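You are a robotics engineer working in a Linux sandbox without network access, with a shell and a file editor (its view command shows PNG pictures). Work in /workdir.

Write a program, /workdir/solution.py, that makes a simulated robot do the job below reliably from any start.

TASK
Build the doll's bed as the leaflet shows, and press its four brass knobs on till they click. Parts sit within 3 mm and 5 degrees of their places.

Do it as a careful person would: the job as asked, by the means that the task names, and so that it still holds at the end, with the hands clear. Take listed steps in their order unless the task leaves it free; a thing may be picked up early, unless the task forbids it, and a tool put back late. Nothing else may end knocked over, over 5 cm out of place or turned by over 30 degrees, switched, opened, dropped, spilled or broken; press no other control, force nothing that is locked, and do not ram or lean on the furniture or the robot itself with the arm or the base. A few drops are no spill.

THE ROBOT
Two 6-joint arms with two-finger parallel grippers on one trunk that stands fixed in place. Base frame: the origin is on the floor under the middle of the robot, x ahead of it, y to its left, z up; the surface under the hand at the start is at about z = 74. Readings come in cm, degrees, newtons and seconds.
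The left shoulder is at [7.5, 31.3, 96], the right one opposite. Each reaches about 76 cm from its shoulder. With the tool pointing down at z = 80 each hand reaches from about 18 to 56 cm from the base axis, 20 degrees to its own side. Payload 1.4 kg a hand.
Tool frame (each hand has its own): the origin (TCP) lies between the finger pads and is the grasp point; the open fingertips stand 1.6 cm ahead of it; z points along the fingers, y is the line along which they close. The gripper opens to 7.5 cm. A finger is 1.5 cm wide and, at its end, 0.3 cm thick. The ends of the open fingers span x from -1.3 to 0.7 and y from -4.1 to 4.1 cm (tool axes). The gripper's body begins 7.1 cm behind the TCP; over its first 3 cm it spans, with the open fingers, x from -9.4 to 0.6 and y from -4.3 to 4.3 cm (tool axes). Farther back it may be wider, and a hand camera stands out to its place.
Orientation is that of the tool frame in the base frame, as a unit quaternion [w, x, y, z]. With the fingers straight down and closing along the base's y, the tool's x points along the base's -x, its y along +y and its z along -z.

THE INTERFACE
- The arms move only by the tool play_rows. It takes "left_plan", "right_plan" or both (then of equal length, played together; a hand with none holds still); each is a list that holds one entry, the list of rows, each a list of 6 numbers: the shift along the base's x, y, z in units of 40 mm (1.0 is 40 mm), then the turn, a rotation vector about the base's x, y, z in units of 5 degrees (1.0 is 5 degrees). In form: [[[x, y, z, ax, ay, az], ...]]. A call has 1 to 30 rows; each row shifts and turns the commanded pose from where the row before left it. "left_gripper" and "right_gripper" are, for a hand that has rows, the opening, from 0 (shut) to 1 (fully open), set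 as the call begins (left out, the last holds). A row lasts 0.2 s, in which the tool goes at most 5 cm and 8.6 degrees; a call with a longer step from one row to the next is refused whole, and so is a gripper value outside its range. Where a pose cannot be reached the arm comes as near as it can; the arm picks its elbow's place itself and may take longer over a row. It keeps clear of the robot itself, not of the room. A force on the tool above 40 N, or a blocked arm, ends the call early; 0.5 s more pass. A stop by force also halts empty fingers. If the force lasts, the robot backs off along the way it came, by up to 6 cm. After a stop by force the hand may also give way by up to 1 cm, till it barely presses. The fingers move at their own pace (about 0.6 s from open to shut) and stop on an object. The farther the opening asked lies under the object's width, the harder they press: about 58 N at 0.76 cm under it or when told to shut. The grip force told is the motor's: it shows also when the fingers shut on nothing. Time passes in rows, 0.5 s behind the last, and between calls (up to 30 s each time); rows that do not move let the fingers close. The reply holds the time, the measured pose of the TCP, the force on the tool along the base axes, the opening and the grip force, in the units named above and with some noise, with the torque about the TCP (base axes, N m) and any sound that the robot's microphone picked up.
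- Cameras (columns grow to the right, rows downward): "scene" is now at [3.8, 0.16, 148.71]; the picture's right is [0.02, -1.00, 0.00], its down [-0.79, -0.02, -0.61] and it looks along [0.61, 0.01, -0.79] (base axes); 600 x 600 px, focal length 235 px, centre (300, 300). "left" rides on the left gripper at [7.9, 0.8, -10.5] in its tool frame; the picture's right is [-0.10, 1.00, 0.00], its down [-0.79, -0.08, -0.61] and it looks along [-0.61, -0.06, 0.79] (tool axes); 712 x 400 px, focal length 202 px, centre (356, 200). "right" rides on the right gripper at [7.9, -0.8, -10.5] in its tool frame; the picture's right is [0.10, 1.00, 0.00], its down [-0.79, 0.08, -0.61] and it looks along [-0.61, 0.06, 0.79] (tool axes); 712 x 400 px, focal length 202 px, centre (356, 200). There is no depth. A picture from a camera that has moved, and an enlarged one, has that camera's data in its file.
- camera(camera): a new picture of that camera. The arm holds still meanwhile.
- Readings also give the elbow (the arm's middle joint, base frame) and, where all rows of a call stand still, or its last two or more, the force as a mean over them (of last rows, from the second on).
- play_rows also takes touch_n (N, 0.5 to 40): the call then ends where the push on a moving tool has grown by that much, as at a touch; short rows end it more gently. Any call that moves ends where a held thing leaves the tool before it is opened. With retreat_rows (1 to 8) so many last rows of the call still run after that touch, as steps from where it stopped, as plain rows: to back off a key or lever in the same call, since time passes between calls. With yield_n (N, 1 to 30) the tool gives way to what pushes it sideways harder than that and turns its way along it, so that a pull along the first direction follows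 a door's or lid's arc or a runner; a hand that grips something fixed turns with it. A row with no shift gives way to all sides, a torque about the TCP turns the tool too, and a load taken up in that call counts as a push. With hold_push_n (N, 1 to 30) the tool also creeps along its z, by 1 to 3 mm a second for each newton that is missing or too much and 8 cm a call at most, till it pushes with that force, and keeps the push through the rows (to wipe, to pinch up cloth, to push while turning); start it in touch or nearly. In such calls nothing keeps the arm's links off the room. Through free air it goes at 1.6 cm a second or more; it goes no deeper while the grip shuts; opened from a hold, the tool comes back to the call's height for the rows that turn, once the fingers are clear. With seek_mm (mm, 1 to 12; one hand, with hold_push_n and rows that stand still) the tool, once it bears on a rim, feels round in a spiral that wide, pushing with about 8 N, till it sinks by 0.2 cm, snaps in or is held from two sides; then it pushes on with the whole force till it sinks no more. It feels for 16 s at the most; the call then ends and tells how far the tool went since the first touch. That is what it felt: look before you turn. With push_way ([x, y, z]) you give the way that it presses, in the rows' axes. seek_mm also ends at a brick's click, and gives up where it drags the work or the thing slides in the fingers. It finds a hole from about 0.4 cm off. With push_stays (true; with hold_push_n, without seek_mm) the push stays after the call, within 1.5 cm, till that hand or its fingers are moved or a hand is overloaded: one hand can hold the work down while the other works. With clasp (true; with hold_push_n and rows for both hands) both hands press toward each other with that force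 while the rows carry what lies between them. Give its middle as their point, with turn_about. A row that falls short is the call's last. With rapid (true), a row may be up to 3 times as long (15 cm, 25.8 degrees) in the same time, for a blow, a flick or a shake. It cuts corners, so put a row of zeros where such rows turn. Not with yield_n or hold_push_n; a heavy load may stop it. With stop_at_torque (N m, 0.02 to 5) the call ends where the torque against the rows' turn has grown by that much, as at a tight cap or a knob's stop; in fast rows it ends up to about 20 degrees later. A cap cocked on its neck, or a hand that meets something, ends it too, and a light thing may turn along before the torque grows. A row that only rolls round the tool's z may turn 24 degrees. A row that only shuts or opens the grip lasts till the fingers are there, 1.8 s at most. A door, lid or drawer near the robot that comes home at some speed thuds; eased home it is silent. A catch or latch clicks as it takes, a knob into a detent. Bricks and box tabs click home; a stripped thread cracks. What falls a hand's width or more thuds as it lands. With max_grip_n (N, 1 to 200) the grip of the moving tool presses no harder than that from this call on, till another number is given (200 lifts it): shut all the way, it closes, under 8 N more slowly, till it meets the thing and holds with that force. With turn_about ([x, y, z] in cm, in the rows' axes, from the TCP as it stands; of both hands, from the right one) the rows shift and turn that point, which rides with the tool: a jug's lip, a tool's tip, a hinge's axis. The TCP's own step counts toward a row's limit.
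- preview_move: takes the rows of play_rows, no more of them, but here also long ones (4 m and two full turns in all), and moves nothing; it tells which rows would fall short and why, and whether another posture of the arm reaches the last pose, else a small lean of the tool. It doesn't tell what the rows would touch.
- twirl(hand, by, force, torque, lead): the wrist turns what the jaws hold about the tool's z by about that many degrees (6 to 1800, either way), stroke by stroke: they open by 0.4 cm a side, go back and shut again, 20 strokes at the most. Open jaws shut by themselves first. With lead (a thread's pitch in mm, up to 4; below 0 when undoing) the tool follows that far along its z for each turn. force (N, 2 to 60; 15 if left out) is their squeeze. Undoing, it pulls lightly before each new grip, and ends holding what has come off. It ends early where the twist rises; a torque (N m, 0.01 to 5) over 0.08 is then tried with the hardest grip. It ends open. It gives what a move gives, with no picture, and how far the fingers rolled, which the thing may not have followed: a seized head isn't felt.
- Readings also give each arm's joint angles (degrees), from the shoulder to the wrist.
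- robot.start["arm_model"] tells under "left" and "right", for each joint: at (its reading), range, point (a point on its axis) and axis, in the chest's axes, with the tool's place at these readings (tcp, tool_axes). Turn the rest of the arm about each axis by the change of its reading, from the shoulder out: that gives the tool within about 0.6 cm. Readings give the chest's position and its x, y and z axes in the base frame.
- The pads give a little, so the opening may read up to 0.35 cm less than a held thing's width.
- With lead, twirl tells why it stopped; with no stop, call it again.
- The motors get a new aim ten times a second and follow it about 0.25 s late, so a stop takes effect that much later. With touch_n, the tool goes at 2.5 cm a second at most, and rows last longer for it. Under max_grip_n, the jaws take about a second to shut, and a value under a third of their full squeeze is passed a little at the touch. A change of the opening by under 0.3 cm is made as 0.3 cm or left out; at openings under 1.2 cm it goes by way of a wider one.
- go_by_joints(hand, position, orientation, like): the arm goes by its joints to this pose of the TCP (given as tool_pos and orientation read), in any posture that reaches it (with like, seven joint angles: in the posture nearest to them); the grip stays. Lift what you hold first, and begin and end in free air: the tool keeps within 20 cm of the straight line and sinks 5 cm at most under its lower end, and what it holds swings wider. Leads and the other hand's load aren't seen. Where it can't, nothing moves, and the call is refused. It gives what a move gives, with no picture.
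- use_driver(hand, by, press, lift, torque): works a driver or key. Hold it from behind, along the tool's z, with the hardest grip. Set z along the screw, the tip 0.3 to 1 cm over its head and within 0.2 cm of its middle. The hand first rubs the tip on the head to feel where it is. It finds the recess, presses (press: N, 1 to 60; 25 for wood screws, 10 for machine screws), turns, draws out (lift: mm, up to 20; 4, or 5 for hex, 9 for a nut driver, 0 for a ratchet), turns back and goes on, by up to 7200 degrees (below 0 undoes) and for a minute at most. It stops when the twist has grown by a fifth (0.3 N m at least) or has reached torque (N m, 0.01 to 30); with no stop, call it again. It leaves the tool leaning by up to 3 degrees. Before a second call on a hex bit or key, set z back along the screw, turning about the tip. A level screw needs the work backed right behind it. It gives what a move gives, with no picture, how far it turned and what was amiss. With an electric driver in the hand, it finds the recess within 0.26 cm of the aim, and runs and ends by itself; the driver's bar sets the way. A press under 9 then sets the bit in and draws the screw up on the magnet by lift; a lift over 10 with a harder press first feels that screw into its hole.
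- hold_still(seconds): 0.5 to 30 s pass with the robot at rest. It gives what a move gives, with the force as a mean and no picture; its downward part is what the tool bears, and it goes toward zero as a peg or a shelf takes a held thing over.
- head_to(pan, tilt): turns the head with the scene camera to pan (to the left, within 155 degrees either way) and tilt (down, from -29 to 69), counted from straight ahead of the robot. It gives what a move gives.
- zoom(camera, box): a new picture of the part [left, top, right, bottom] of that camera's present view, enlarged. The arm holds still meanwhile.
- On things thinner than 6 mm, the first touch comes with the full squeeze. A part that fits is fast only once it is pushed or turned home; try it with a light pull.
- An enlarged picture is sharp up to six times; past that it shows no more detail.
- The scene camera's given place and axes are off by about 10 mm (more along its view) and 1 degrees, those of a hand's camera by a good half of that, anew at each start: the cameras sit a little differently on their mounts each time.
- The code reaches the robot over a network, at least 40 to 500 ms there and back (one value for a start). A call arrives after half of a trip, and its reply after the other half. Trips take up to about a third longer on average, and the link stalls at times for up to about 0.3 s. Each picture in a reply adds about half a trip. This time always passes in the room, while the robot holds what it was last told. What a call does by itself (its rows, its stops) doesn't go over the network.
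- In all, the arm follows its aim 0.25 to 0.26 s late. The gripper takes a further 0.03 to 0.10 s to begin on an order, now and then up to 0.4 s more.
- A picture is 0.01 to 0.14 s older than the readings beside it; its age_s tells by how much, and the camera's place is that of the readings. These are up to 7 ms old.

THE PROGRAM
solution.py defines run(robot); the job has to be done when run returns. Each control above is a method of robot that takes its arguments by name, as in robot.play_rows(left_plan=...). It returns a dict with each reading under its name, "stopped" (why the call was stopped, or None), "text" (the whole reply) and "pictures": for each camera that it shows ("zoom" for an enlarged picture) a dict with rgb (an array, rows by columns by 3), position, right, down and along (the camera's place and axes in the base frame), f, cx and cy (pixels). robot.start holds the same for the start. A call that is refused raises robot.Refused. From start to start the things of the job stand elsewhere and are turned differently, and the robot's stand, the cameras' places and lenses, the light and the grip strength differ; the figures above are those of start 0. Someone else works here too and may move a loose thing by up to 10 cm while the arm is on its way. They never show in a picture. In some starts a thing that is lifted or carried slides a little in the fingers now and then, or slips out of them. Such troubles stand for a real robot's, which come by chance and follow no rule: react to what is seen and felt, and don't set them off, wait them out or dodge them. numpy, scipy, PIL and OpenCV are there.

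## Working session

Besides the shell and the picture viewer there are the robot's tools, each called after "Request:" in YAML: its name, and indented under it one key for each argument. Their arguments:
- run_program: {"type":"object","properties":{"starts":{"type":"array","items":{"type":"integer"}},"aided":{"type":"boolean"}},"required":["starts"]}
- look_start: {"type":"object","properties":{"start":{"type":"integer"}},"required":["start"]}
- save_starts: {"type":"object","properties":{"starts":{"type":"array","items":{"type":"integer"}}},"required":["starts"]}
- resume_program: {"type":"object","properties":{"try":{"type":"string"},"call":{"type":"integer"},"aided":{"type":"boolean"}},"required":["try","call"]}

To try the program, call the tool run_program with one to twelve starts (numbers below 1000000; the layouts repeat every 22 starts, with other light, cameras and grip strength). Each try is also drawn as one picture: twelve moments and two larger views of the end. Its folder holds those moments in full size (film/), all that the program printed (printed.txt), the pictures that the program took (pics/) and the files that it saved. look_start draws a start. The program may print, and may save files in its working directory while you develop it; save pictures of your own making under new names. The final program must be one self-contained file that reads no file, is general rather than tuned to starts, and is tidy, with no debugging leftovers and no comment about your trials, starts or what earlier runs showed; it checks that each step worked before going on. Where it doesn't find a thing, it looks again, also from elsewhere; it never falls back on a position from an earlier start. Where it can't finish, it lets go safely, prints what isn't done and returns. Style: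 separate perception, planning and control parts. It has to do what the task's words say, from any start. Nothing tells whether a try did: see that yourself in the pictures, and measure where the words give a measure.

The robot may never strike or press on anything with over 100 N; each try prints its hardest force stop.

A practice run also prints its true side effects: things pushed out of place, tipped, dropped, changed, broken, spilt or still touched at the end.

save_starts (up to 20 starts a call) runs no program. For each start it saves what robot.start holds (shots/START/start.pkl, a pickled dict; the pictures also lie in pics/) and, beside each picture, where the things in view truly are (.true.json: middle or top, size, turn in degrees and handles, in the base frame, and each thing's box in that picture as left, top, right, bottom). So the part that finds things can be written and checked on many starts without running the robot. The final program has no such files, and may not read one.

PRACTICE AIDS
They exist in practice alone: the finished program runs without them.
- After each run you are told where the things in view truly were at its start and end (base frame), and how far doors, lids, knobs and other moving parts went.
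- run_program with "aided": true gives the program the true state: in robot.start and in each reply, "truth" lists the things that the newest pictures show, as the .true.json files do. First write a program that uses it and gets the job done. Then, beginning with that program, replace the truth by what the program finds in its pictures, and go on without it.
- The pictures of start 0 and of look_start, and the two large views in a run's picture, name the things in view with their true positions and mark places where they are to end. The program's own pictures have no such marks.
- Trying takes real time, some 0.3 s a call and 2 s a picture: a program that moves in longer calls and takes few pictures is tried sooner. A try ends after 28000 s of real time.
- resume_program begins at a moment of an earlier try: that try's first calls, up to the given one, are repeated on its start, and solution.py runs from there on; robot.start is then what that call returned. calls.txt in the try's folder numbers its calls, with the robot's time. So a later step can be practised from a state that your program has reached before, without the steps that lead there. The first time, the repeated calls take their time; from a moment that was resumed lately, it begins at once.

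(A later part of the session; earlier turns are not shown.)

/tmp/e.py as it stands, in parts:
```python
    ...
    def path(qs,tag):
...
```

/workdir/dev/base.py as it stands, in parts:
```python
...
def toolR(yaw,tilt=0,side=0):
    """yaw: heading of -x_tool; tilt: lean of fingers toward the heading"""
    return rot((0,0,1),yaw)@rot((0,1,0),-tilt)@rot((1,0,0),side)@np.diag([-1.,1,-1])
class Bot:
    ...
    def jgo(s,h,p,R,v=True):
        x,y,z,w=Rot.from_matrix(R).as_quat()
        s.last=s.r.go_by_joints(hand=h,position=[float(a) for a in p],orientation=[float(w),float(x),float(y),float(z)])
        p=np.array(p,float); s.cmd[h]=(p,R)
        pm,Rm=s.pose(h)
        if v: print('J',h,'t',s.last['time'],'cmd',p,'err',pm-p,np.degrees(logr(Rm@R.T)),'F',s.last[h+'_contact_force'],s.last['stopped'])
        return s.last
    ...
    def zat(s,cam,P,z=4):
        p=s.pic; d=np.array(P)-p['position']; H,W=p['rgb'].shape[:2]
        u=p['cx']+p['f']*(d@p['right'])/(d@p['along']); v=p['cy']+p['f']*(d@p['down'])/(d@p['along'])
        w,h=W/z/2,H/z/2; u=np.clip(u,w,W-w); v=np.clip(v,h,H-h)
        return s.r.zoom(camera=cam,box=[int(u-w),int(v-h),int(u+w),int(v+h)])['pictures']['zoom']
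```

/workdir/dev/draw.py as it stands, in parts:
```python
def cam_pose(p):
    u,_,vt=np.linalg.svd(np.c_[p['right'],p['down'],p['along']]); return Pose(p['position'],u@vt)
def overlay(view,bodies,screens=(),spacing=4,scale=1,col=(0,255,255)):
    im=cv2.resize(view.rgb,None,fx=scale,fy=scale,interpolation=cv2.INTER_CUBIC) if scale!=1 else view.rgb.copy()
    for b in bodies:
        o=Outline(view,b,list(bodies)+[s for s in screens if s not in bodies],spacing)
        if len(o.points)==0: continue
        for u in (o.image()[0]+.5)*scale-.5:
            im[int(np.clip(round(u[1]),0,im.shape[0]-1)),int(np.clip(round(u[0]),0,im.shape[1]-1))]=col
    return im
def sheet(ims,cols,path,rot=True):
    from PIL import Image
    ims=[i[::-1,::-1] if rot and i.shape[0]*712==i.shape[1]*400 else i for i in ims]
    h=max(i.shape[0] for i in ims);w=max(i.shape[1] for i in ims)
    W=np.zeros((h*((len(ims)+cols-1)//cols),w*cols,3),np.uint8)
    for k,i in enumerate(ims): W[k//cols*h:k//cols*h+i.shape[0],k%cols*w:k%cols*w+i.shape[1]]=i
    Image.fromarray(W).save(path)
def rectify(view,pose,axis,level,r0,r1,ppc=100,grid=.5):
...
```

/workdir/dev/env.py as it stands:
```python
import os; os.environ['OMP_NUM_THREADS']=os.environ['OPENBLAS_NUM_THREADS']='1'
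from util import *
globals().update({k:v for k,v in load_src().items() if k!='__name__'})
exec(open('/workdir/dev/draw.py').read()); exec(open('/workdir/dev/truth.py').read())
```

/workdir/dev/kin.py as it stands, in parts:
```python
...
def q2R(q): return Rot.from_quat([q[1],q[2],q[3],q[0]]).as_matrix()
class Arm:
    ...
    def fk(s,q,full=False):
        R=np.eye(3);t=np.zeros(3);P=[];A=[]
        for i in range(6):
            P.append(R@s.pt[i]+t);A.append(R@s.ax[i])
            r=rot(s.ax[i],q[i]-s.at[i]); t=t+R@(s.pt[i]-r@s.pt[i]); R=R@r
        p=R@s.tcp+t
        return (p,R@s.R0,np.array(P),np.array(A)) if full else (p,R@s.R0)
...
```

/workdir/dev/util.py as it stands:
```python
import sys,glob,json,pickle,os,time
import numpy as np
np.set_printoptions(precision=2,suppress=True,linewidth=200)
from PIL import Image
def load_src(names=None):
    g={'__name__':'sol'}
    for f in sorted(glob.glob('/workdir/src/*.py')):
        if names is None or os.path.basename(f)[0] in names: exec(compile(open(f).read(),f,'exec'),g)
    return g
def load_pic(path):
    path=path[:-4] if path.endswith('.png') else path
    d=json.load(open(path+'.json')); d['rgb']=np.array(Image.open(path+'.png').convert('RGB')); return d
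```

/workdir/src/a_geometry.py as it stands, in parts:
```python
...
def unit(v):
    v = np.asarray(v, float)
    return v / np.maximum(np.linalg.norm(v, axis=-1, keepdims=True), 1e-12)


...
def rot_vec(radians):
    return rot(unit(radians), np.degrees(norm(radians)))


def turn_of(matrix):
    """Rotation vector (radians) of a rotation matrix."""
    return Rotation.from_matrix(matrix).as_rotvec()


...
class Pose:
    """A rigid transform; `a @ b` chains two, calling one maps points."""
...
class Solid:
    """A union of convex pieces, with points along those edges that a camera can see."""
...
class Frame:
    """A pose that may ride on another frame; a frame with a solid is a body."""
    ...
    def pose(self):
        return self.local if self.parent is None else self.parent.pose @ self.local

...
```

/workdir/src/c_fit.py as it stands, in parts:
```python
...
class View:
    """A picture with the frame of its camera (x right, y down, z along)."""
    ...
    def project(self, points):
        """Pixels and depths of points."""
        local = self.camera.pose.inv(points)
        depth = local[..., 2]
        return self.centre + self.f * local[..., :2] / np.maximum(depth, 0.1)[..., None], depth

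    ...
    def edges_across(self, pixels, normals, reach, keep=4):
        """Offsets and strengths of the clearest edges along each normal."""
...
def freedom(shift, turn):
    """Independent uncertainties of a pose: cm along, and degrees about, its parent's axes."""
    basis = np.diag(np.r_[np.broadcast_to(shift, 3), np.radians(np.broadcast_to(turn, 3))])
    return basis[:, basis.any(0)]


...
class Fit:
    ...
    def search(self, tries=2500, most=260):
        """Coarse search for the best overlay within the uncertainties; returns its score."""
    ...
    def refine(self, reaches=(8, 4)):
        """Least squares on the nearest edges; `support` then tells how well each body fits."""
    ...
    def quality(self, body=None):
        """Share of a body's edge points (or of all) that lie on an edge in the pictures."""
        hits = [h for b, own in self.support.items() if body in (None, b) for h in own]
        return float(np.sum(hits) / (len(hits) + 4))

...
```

View /tmp/a.png

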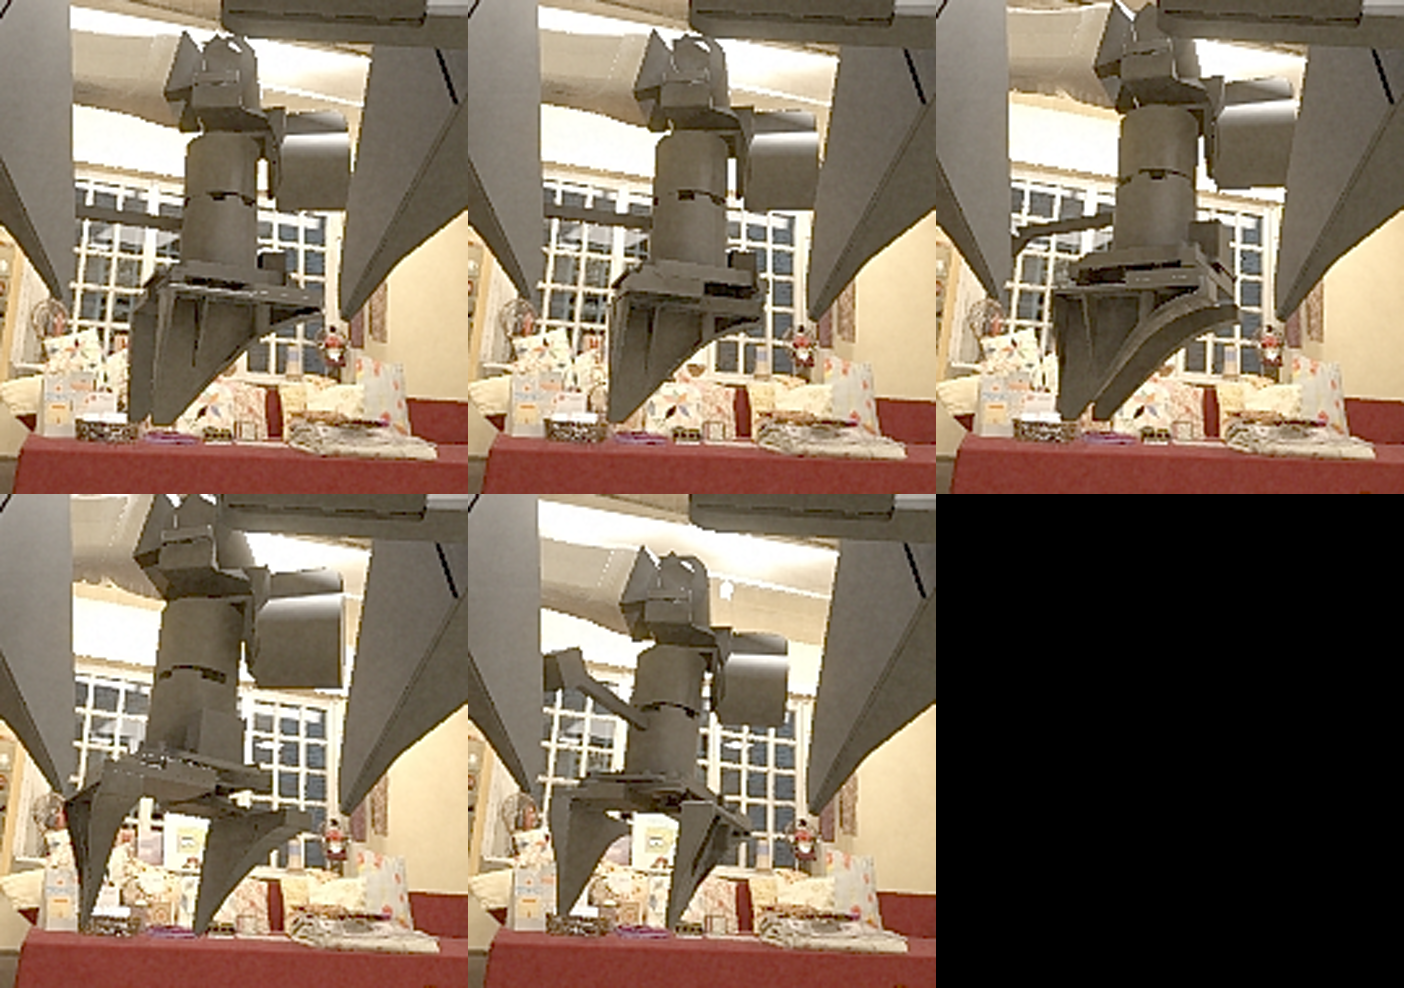

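View /tmp/b.png

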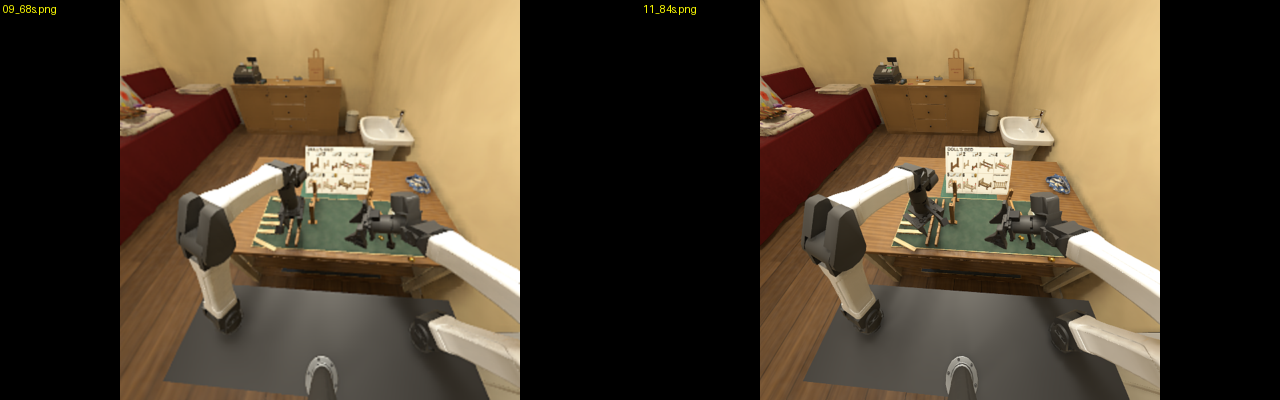

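```bash
cd /workdir/dev; cat > /tmp/g1.py <<'E'
import sys; sys.path.insert(0,'/workdir/dev')
from env import *
from kin import q2R
G=pickle.load(open('/workdir/runs/008_start1/grip.pkl','rb'))
def tool(g,h): return Pose(g['last'][h+'_tool_pos'],q2R(g['last'][h+'_orientation']))
for i in (0,2):
    g=G[i]; c=tool(g,g['cam']).inv@cam_pose(g['pic']); print(g['cam'],c.p,'\n',c.R.round(4))
ims=[]
for i,ax,lev,r0,r1 in ((8,1,0,(-16,14),(-30,4)),(16,0,-2,(-15,15),(-30,4))):
    g=G[i]; v=View(g['pic'],Frame(cam_pose(g['pic']))); T=tool(g,'left')
    print(T.inv(v.camera.pose.p))
    ims.append(rectify(v,T,ax,lev,r0,r1,ppc=25,grid=2))
sheet(ims,2,'/tmp/a.png',rot=False)
ims=[]
for i,ax,lev,r0,r1 in ((9,1,0,(-12,4),(-11,4)),(17,0,0,(-8,8),(-11,4))):
    g=G[i]; v=View(g['pic'],Frame(cam_pose(g['pic']))); T=tool(g,'left')
    ims.append(rectify(v,T,ax,lev,r0,r1,ppc=45,grid=1))
sheet(ims,2,'/tmp/b.png',rot=False)
E
python /tmp/g1.py
```

```text
right [  7.98  -0.79 -10.48] 
 [[ 0.1  -0.79 -0.61]
 [ 1.    0.08  0.06]
 [ 0.   -0.61  0.79]]
left [  7.94   0.75 -10.43] 
 [[-0.1  -0.79 -0.61]
 [ 1.   -0.08 -0.06]
 [-0.   -0.61  0.79]]
[  4.14 -34.76   0.42]
[-34.18  -8.57  -0.87]
```

View /tmp/a.png

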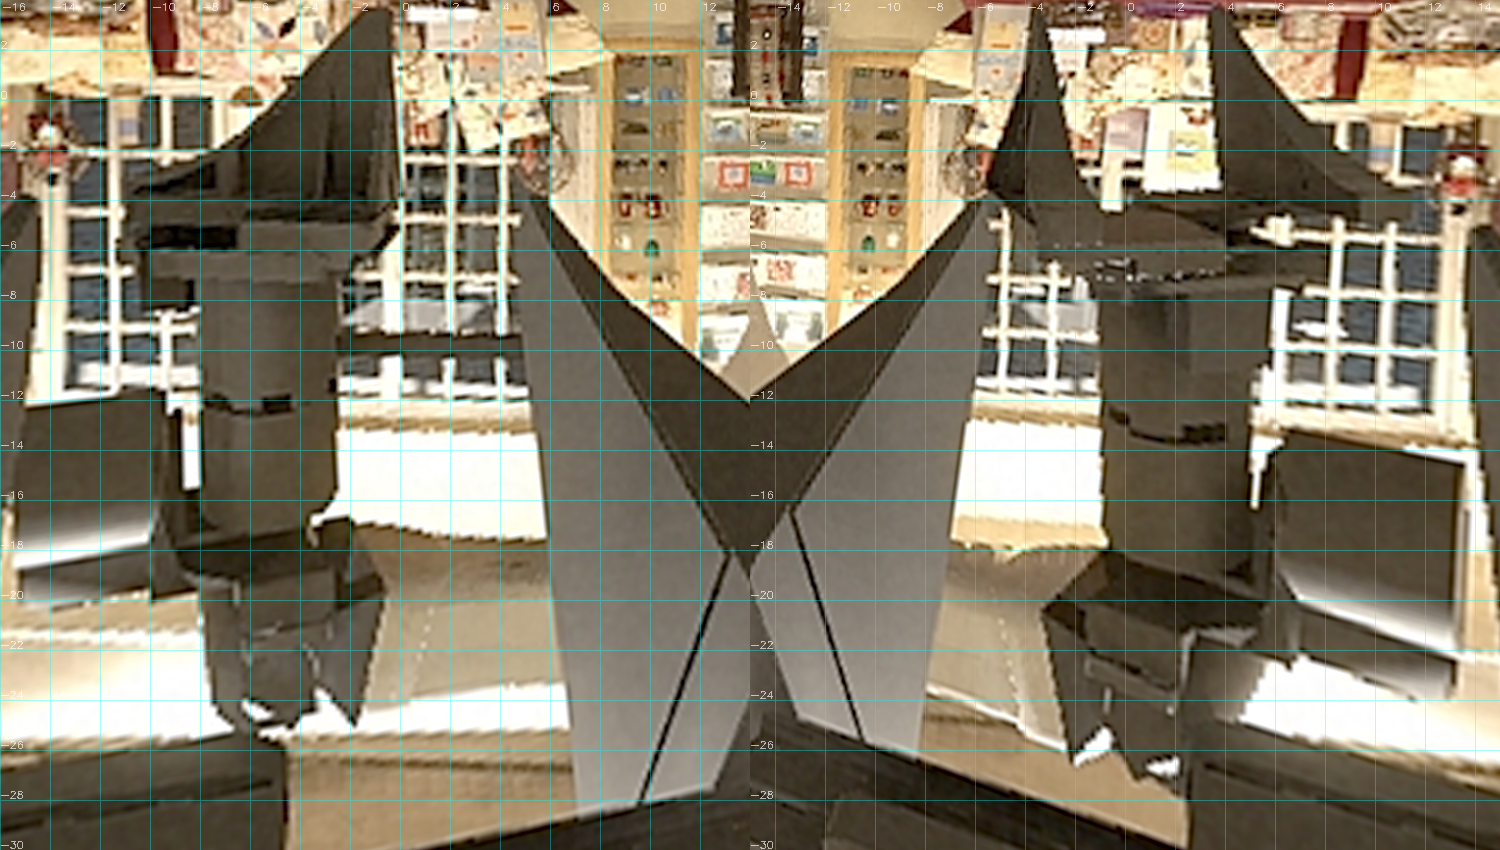

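View /tmp/b.png

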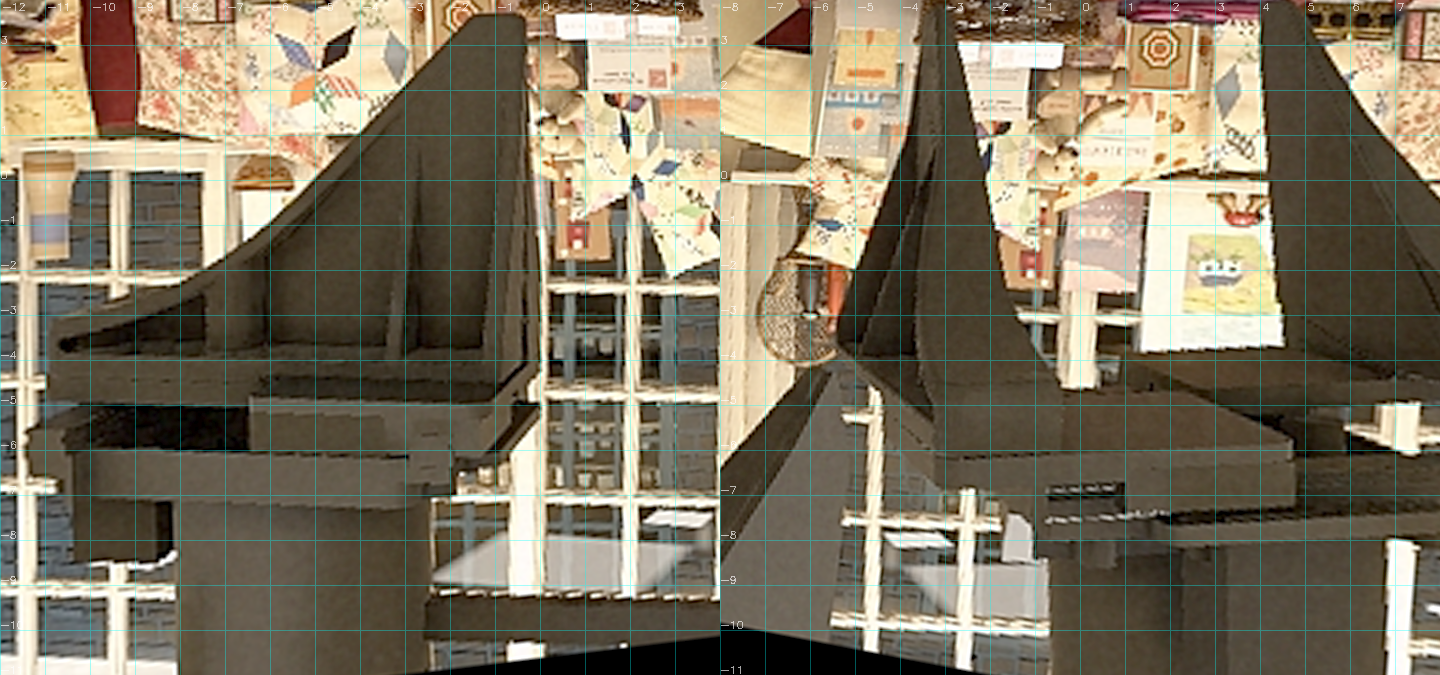

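```bash
cd /workdir/dev; cat > /tmp/g2.py <<'E'
import sys; sys.path.insert(0,'/workdir/dev')
from env import *
from kin import q2R
from scipy.optimize import least_squares
def tool(l,h): return Pose(l[h+'_tool_pos'],q2R(l[h+'_orientation']))
sets=[]
for st in (17,1):
    G=pickle.load(open(f'/workdir/runs/008_start{st}/grip.pkl','rb'))
    g=G[2]; c=tool(g['last'],'left').inv@cam_pose(g['pic']); F=Frame(c)
    sets.append((F,c,[(View(G[i]['pic'],F),G[i]['last']['left_width']) for i in (3,7,11,15,19,23)]))
    g=G[0]; c=tool(g['last'],'right').inv@cam_pose(g['pic']); F=Frame(c)
    sets.append((F,c,[(View(G[i]['pic'],F),7.5) for i in (1,)]))
for s in range(20):
    S=pickle.load(open(f'/workdir/shots/{s}/start.pkl','rb'))
    for h in('left','right'):
        p=S['pictures'][h]; c=tool(S,h).inv@cam_pose(p); F=Frame(c); sets.append((F,c,[(View(p,F),7.5)]))
        if s<4: print(h,c.p,p['f'])
# tips from dark mask
out=[]
for F,c,V in sets[4:]:
    v=V[0][0]; g=cv2.GaussianBlur(v.rgb.max(2),(0,0),.7)
    m=(g<75).astype(np.uint8); m=cv2.morphologyEx(m,cv2.MORPH_OPEN,np.ones((2,2)))
    out.append(cv2.resize(v.rgb[140:320,200:520],None,fx=.75,fy=.75,interpolation=cv2.INTER_AREA))
    px=v.project(np.array([[.6,3.9,1.6],[.6,-3.9,1.6],[-.55,3.75,1.6],[-.55,-3.75,1.6]]))[0]
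    for u in px: cv2.circle(out[-1],tuple(int(round(a)) for a in (u-(200,140))*.75),1,(0,255,255),-1)
sheet(out[:36],6,'/tmp/a.png',rot=False)
E
python /tmp/g2.py
```

```text
left [  7.88   0.78 -10.4 ] 201.5
right [  7.88  -0.73 -10.42] 201.5
left [  7.94   0.78 -10.42] 201.5
right [  7.98  -0.76 -10.45] 201.5
left [  7.94   0.79 -10.41] 201.5
right [  7.93  -0.75 -10.44] 201.5
left [  7.93   0.74 -10.41] 201.5
right [  7.92  -0.82 -10.43] 201.5
```

View /tmp/a.png

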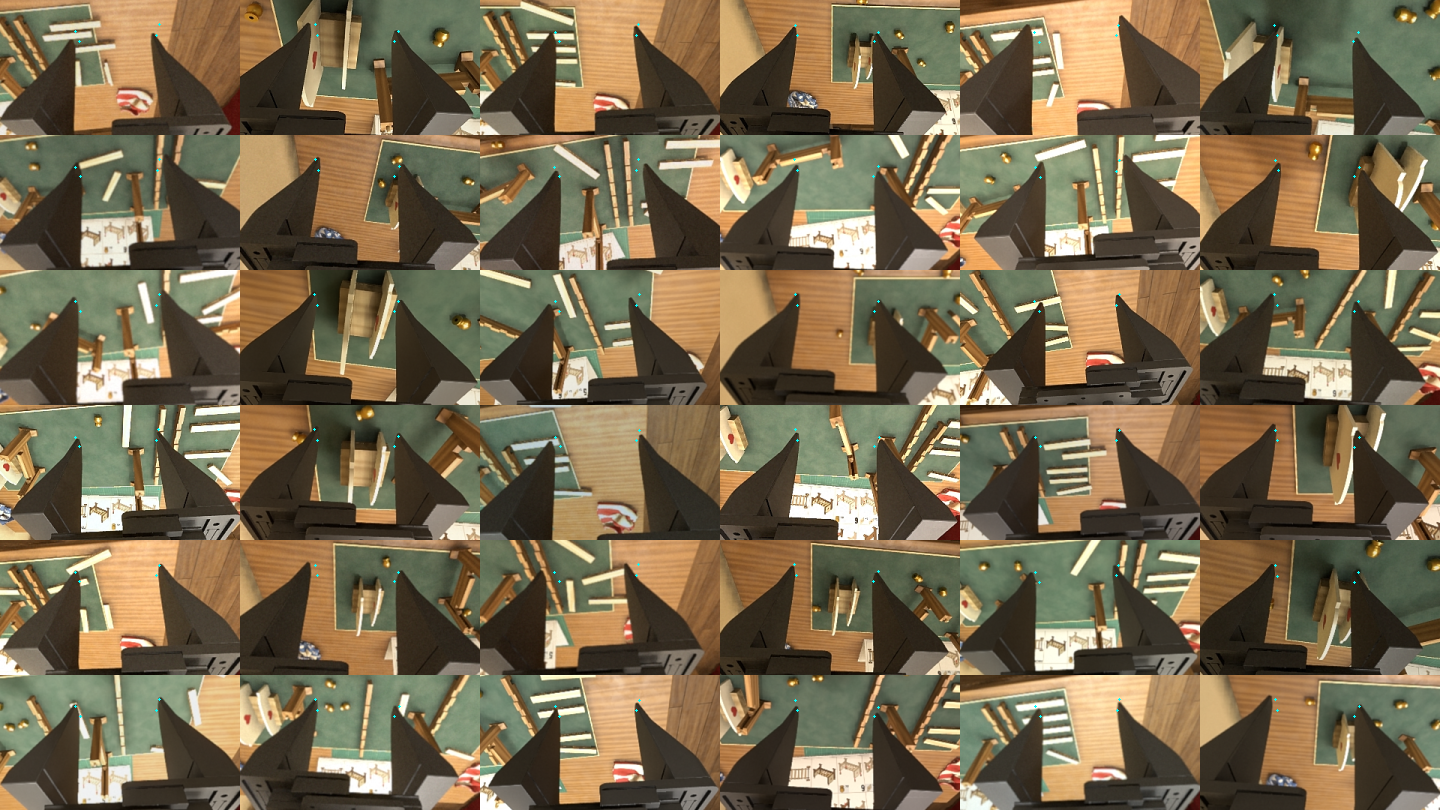

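```bash
cd /workdir/dev; sed -i '/^# tips from dark/,$d' /tmp/g2.py; sed -i '/if s<4: print/d' /tmp/g2.py; cat >> /tmp/g2.py <<'E'
# edges: outer-front (4 pts), inner-back (5 pts), tip
Z=[1.6,0.0,-1.0,-3.0,-5.0]
P=np.array([ # xf, xb, yi, yo
 [.6,-.55,0,.3],[.65,-2.1,0,.75],[.7,-3.0,0.0,1.0],[.75,-5.1,.15,1.9],[.8,-9.,.3,2.6]])
def finger(P,sg):
    sec=[np.array([(x,sg*y,z) for x in (p[0],p[1]) for y in (p[2],p[3])]) for p,z in zip(P,Z)]
    return Solid([np.vstack(sec[k:k+2]) for k in range(len(Z)-1)],sharp=45)
S={sg:finger(P,sg) for sg in(1,-1)}
def bodies(w): return [Frame(Pose((0,sg*w/2,0)),None,S[sg]) for sg in(1,-1)]
def lines(P,w):
    L=[]
    for sg in(1,-1):
        of=np.array([(p[0],sg*(p[3]+w/2),z) for p,z in zip(P,Z)]); ib=np.array([(p[1],sg*(p[2]+w/2),z) for p,z in zip(P,Z)])
        tip=np.array([(P[0][0],sg*(P[0][2]+w/2),1.6),of[0]])
        segs=[(of[k],of[k+1],n) for k,n in enumerate((5,3,5,4))]+[(tip[0],tip[1],2)]
        if w>3: segs+=[(ib[k],ib[k+1],n) for k,n in enumerate((5,3,4))]+[(tip[0],ib[0],3)]
        for a,b,n in segs:
            t=(np.arange(n)[:,None]+.5)/n; L.append(np.c_[a+t*(b-a),np.tile(unit(b-a),(n,1))])
    return np.vstack(L)
X=[]
for F,c,V in sets:
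    v,w=V[0]; f=Fit([v],bodies(w),{F:freedom(.6,.4)},spacing=5); f.search(); f.refine(); X.append(np.r_[F.local.p-c.p,turn_of(F.local.R@c.R.T)])
    #print(X[-1][:3],f.quality())
X=np.array(X)
def setcam(k,x): F,c,V=sets[k]; F.local=Pose(c.p+x[:3],rot_vec(x[3:])@c.R)
P0=P.copy()
for it,reach in enumerate((6,5,4,3,2,2)):
    obs=[]
    for k,(F,c,V) in enumerate(sets):
        setcam(k,X[k])
        for v,w in V:
            L=lines(P,w); u=v.project(L[:,:3])[0]; n=unit(v.project(L[:,:3]+.01*L[:,3:])[0]-u)[:,::-1]*(1,-1)
            o,s=v.edges_across(u,n,reach*v.f/200); j=np.argmax(s*np.exp(-.5*(o/(reach*v.f/200))**2),1); i=np.arange(len(j))
            obs.append((k,v,w,u+n*o[i,j][:,None],n,s[i,j]))
    def res_k(Pp,x,k):
        setcam(k,x); r=[]
        for kk,v,w,u,n,s in obs:
            if kk==k: r.append(np.sum((v.project(lines(Pp,w)[:,:3])[0]-u)*n,1)*s/.6)
        return np.concatenate(r)
    for inner in range(2):
        N=P.size+X.size; H=np.zeros((N,N)); g=np.zeros(N); tot=[]
        for k in range(len(sets)):
            r=res_k(P,X[k],k); J=[]
            for a in range(P.size): d=np.zeros(P.size); d[a]=1e-3; J.append((res_k(P+d.reshape(P.shape),X[k],k)-r)/1e-3)
            for a in range(6): d=np.zeros(6); d[a]=1e-4; J.append((res_k(P,X[k]+d,k)-r)/1e-4)
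            J=np.array(J).T; wt=1/(1+(r/1.5)**2); ix=np.r_[np.arange(P.size),P.size+6*k+np.arange(6)]
            H[np.ix_(ix,ix)]+=J.T@(J*wt[:,None]); g[ix]+=J.T@(r*wt); tot+=list(np.abs(r))
        sp=np.tile([.06,.2,.08,.3],(5,1)); sp[0]=[.01,.1,.01,.1]; sp[1,2]=.02
        sig=np.r_[sp.ravel(),np.tile([.5]*3+[.008]*3,len(sets))]; dev=np.r_[(P-P0).ravel(),X.ravel()]
        d=-np.linalg.solve(H+np.diag(1/sig**2),g+dev/sig**2); P=P+d[:P.size].reshape(P.shape); X=X+d[P.size:].reshape(X.shape)
    print(it,np.median(tot),np.mean(np.array(tot)>2))
print(P); print('mean',X.mean(0)*[1,1,1,57,57,57],'sd',X.std(0)*[1,1,1,57,57,57]); print(X[:4]*[1,1,1,57,57,57]); print(X[4+2:4+4]*[1,1,1,57,57,57],X[4+34:4+36]*[1,1,1,57,57,57])
S={sg:finger(P,sg) for sg in(1,-1)}
ims=[]
for k in (0,2):
    setcam(k,X[k])
    for v,w in sets[k][2][:3]: ims.append(overlay(v,bodies(w),spacing=3))
sheet(ims,2,'/tmp/a.png',rot=False)
E
python /tmp/g2.py
```

```text
0 0.7802228041722443 0.25
1 0.3828323735117534 0.16251384274640088
2 0.2647447792255185 0.08859357696567
3 0.19765908402588375 0.052879291251384276
4 0.1771925139143954 0.040420819490586936
5 0.17344960344820354 0.03682170542635659
[[ 0.6  -0.5  -0.    0.26]
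 [ 0.67 -1.96  0.01  0.5 ]
 [ 0.62 -2.84  0.07  0.71]
 [ 0.72 -4.64  0.2   1.43]
 [ 0.78 -9.    0.3   2.2 ]]
mean [ 0.03  0.03  0.01  0.02 -0.01 -0.03] sd [0.5  0.31 0.5  0.43 0.29 0.33]
[[ 0.52 -0.24 -0.32 -0.04 -0.37 -0.6 ]
 [-0.75  0.36  0.69  0.9  -0.21 -0.74]
 [ 0.03  0.25  0.17 -0.07 -0.23 -0.51]
 [ 0.29  0.2  -0.    0.2  -0.33  0.39]]
[[-0.03  0.25  0.2  -0.03  0.11 -0.38]
 [ 0.21  0.15 -0.04  0.16  0.09  0.15]] [[ 0.47 -0.14 -0.22  0.06  0.09 -0.34]
 [-0.72  0.35  0.74  0.78  0.05 -0.6 ]]
```

View /tmp/a.png

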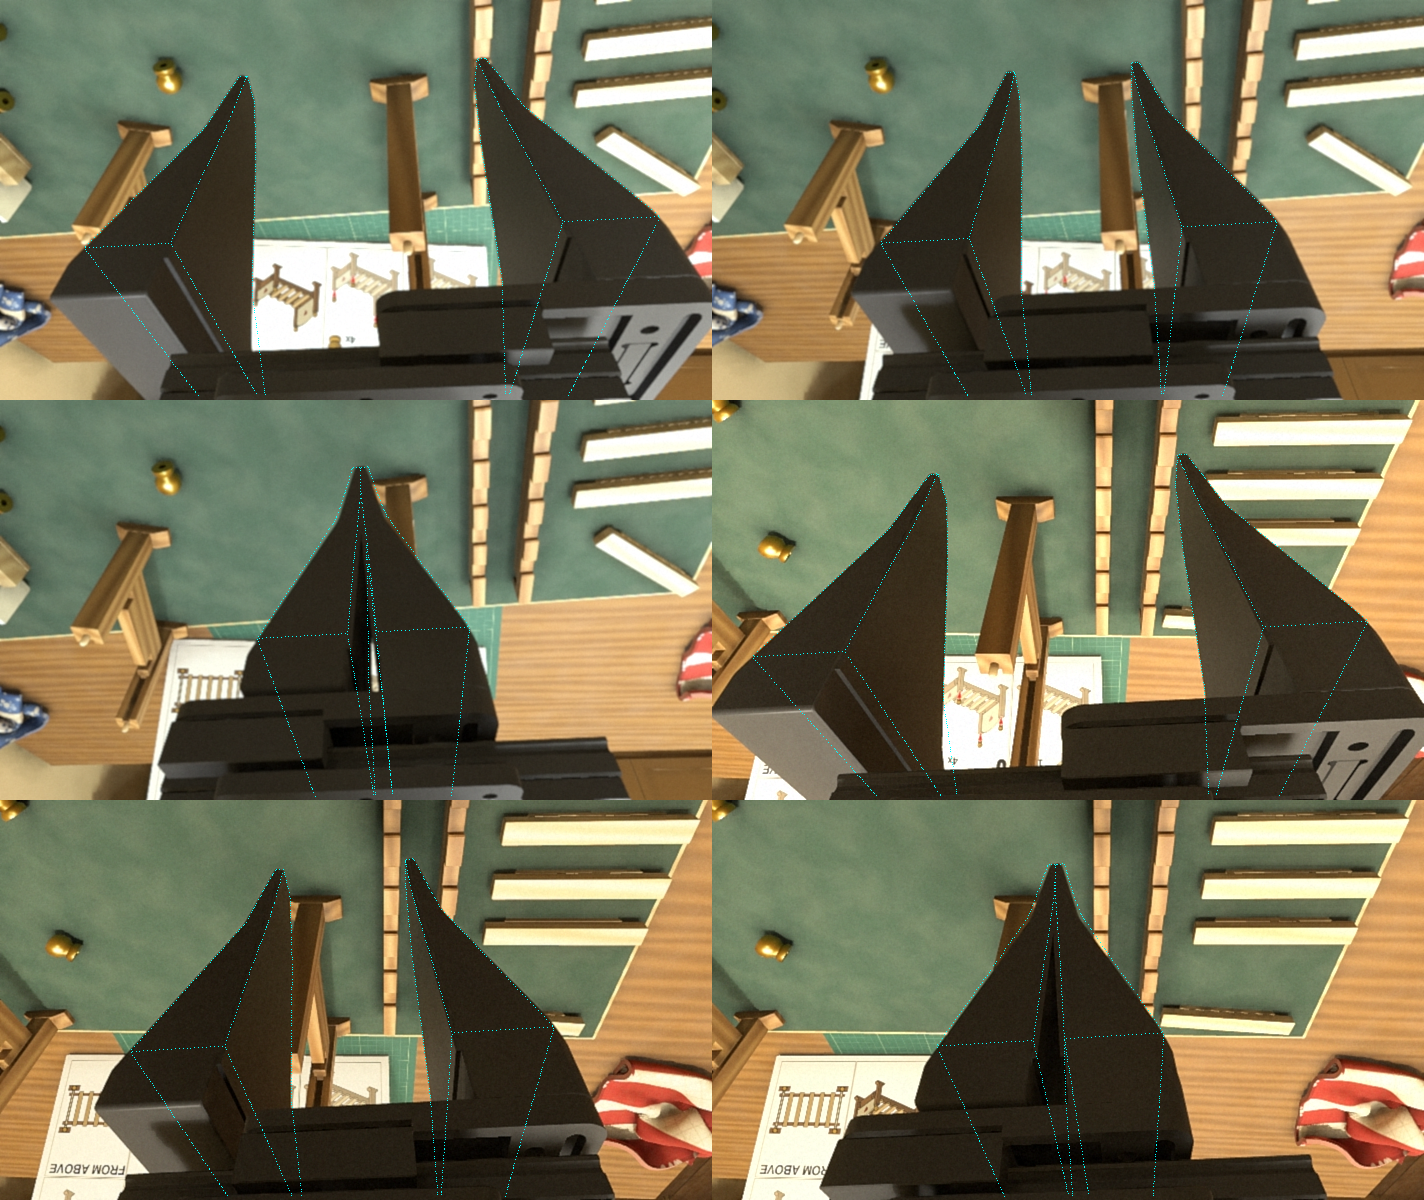

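```bash
cd /workdir/dev
cat > /tmp/k.py <<'E'
import sys; sys.path.insert(0,'/workdir/dev')
from env import *
import kin
for s in (0,5):
  S=pickle.load(open(f'/workdir/shots/{s}/start.pkl','rb'))
  for h in('left','right'):
    A=kin.Arm(S['arm_model'][h],np.array([0,0,96.])); p,R,P,Ax=A.fk([0,0,0,0,90,0],True)
    np.set_printoptions(precision=3)
    print(h,'tcp',p,'R',R.ravel()); print(np.c_[P,Ax,A.rng])
print({k:v for k,v in S.items() if k not in('pictures','arm_model','text','truth')}); print(S['arm_model']['left'])
L=pickle.load(open('/workdir/runs/007_start1/log.pkl','rb')); print(type(L),len(L)); print({k:(v if not isinstance(v,dict) else list(v)) for k,v in L[3].items()} if isinstance(L[3],dict) else L[3][:3])
E
python /tmp/k.py | cut -c1-1500
```

```text
left tcp [  6.403  29.998 170.93 ] R [ 1.  0.  0. -0.  1. -0. -0.  0.  1.]
[[   6.      30.      91.91     0.       0.      -1.    -148.     173.   ]
 [   8.004   29.995   96.       0.       1.       0.     -88.     118.   ]
 [   8.002   29.991  122.402    0.       1.       0.       2.     175.   ]
 [   2.002   30.003  146.901    0.       1.       0.     -88.      88.   ]
 [  -1.951   29.997  154.301   -1.       0.       0.       2.     178.   ]
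 [   2.001   30.     157.832    0.       0.      -1.    -118.     118.   ]]
right tcp [  6.409 -29.997 170.931] R [ 1.  0.  0. -0.  1. -0. -0.  0.  1.]
[[   6.     -30.      91.91     0.       0.       1.    -148.     173.   ]
 [   8.     -30.001   96.       0.       1.       0.     -88.     118.   ]
 [   8.002  -29.994  122.403    0.       1.      -0.       2.     175.   ]
 [   2.008  -30.001  146.902    0.       1.       0.     -88.      88.   ]
 [  -1.937  -30.002  154.294    1.      -0.      -0.       2.     178.   ]
 [   2.009  -30.004  157.834    0.      -0.       1.    -118.     118.   ]]
left tcp [  6.394  30.004 170.934] R [ 1. -0. -0.  0.  1.  0.  0. -0.  1.]
[[   6.      30.      91.91     0.       0.      -1.    -148.     173.   ]
 [   8.      29.998   96.      -0.       1.       0.     -88.     118.   ]
 [   7.995   29.998  122.405   -0.       1.       0.       2.     175.   ]
 [   1.998   29.993  146.909   -0.       1.       0.     -88.      88.   ]
 [  -1.954   29.998  154.301   -1.      -0.      -0.       2.     178.   ]
 [   1.994   29.996  157.839    0.      -0.      -1.    -118.     118.   ]]
right tcp [  6.39  -30.    170.923] R [ 1.  0. -0. -0.  1. -0.  0.  0.  1.]
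[[   6.     -30.      91.91     0.       0.       1.    -148.     173.   ]
 [   8.     -29.996   96.       0.       1.       0.     -88.     118.   ]
 [   8.     -30.001  122.399    0.       1.       0.       2.     175.   ]
 [   1.997  -29.997  146.894    0.       1.      -0.     -88.      88.   ]
 [  -1.951  -29.997  154.294    1.      -0.       0.       2.     178.   ]
 [   1.993  -29.996  157.825   -0.      -0.       1.    -118.     118.   ]]
{'stopped': None, 'time': 0.0, 'left_tool_pos': [24.94, 30.55, 102.64], 'left_orientation': [0.005, 0.01, 1.0, 0.003], 'left_contact_force': [-0.2, -0.6, 0.5], 'left_wrist_torque': [0.01, -0.02, 0.03], 'left_width': 7.51, 'left_grip_force': 0.1, 'left_joint angles': [-0.9, -8.1, 0.0, 101.5, 86.0, 90.3, -2.1], 'left_elbow': [4.3, 30.01, 122.1], 'right_tool_pos': [39.87, -30.58, 88.31], 'right_orientation': [0.008, -0.003, 1.0, -0.009], 'right_contact_force': [-0.1, 0.0, 0.1], 'right_wrist_torque': [-0.02, -0.04, 0.02], 'right_width': 7.51, 'right_grip_force': 0.0, 'right_joint angles': [-0.4, 26.4, 0.0, 94.0, 58.7, 91.0, -0.8], 'right_elbow': [19.7, -30.1, 119.6], 'chest position': [0.01, 0.0, 95.98], 'chest axes': [[1.0, 0.0, 0.0], [0.0, 1.0, 0.0], [0.0, 0.0, 1.0]], 'head pan, tilt': [11.4, 53.1]}
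{'at': [-0.93, -8.11, 0.0, 101.47, 86.03, 90.25, -2.14], 'range': [[-148.0, 173.0], [-88.0, 118.0], [0.0, 0.0], [2.0, 175.0], [-88.0, 88.0], [2.0, 178.0], [-118.0, 118.0]], 'point': [[6.0, 30.0, -4.09], [8.0, 30.03, 0.0], [8.0, 30.03, 0.0], [4.27, 29.97, 26.14], [29.08, 30.37, 30.69], [33.11, 30.44, 23.34], [29.2, 30.39, 19.76]], 'axis': [[0.0, 0.0, -1.0], [-0.0163, 0.9999, 0.0], [0.0, 0.0, 0.0], [-0.0163, 0.9999, 0.0], [-0.0163, 0.9999, 0.0], [0.9998, 0.0162, 0.0108], [-0.0107, -0.0046, 0.9999]], 'slides': [False, False, False, False, False, False, False], 'tcp': [24.94, 30.55, 6.62], 'tool_axes': [[-0.9997, 0.021, -0.0106], [0.021, 0.9998, 0.0048], [0.0107, 0.0046, -0.9999]]}
<class 'list'> 37
{'stopped': None, 'text': "time: 8.3\nleft_tool_pos: [37.7, 23.85, 100.7]\nleft_orientation: [0.207, 0.131, 0.969, -0.025]\nleft_contact_force: [7.7, 0.1, 5.6]\nleft_wrist_torque: [-0.03, 0.16, -0.12]\nleft_width: 7.5\nleft_grip_force: 0.0\nleft_joint angles: [10.7, -1.3, 0.0, 100.4, 57.0, 88.4, -4.3]\nleft_elbow: [7.39, 29.71, 122.39]\nright_tool_pos: [37.86, -23.96, 100.81]\nright_orientation: [0.208, -0.128, 0.97, 0.023]\nright_contact_force: [7.7, -0.4, 4.1]\nright_wrist_torque: [-0.06, 0.12, 0.09]\nright_width: 7.5\nright_grip_force: 0.1\nright_joint angles: [10.6, -1.1, 0.0, 100.0, 57.0, 88.7, -4.2]\nright_elbow: [7.51, -29.7, 122.41]\nleft joints allow a turn about the tool's z of: [120.0, -130.0]\nright joints allow a turn about the tool's z of: [130.0, -120.0]\nchest position: [0.01, 0.01, 96.0]\nchest axes: [[1.0, 0.0, 0.0], [0.0, 1.0, 0.0], [0.0, 0.0, 1.0]]\nhead pan, tilt: [3.0, 48.5]", 'time': 8.3, 'left_tool_pos': [37.7, 23.85, 100.7], 'left_orientation': [0.207, 0.131, 0.969, -0.025], 'left_contact_force': [7.7, 0.1, 5.6], 'left_wrist_torque': [-0.03, 0.16, -0.12],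 'left_width': 7.5, 'left_grip_force': 0.0, 'left_joint angles': [10.7, -1.3, 0.0, 100.4, 57.0, 88.4, -4.3], 'left_elbow': [7.39, 29.71, 122.39], 'right_tool_pos': [37.86, -23.96, 100.81], 'right_orientation': [0.208, -0.128, 0.97, 0.023], 'right_contact_force': [7.7, -0.4, 4.1], 'right_wrist_torque': [-0.06, 0.12, 0.09], 'right_width': 7.5, 'right_grip_force': 0.1, 'right_joint angles': [10.6, -1.1, 
```

```bash
cd /workdir; cat > /tmp/e.py <<'E'
import pickle,time
IX=[0,1,3,4,5,6]
def run(robot):
    t0=time.time()
    b=Bot(robot); H=['left','right']
    A={h:Arm(robot.start['arm_model'][h],np.array([0,0,96.])) for h in H}
    out=dict(start={k:v for k,v in robot.start.items()},pics=[],truth=[])
    for h in H:
        p,R=b.pose(h); b.jgo(h,[p[0],p[1],max(p[2],100)],toolR(0,15),v=False)
        b.jgo(h,*A[h].fk([-5,-35,85,75,90,0]),v=False)
    out['last']={k:v for k,v in b.last.items() if k not in('pictures',)}
    r=robot.camera(camera='scene'); b.pic=r['pictures']['scene']; out['pics'].append(b.pic); out['truth']=r['truth']
    th=r['truth']['things'] if isinstance(r['truth'],dict) else r['truth']
    c=[t for t in th if t['name']=='green felt board'][0]['centre']
    for dy in(-35,2,39):
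        out['pics'].append(b.zat('scene',[c[0],c[1]+dy,77],235/b.pic['f']*3.7))
    pickle.dump(out,open('survey.pkl','wb'))
    print(round(time.time()-t0),b.last['time'])
E
cat dev/kin.py dev/base.py /tmp/e.py > solution.py; (for i in $(seq 1 12); do sleep 5; ps aux --sort=-%cpu | head -4 | cut -c1-150; free -m | sed -n 2p; done > /tmp/ps.txt 2>&1 &)
```

```text
(no output)
```

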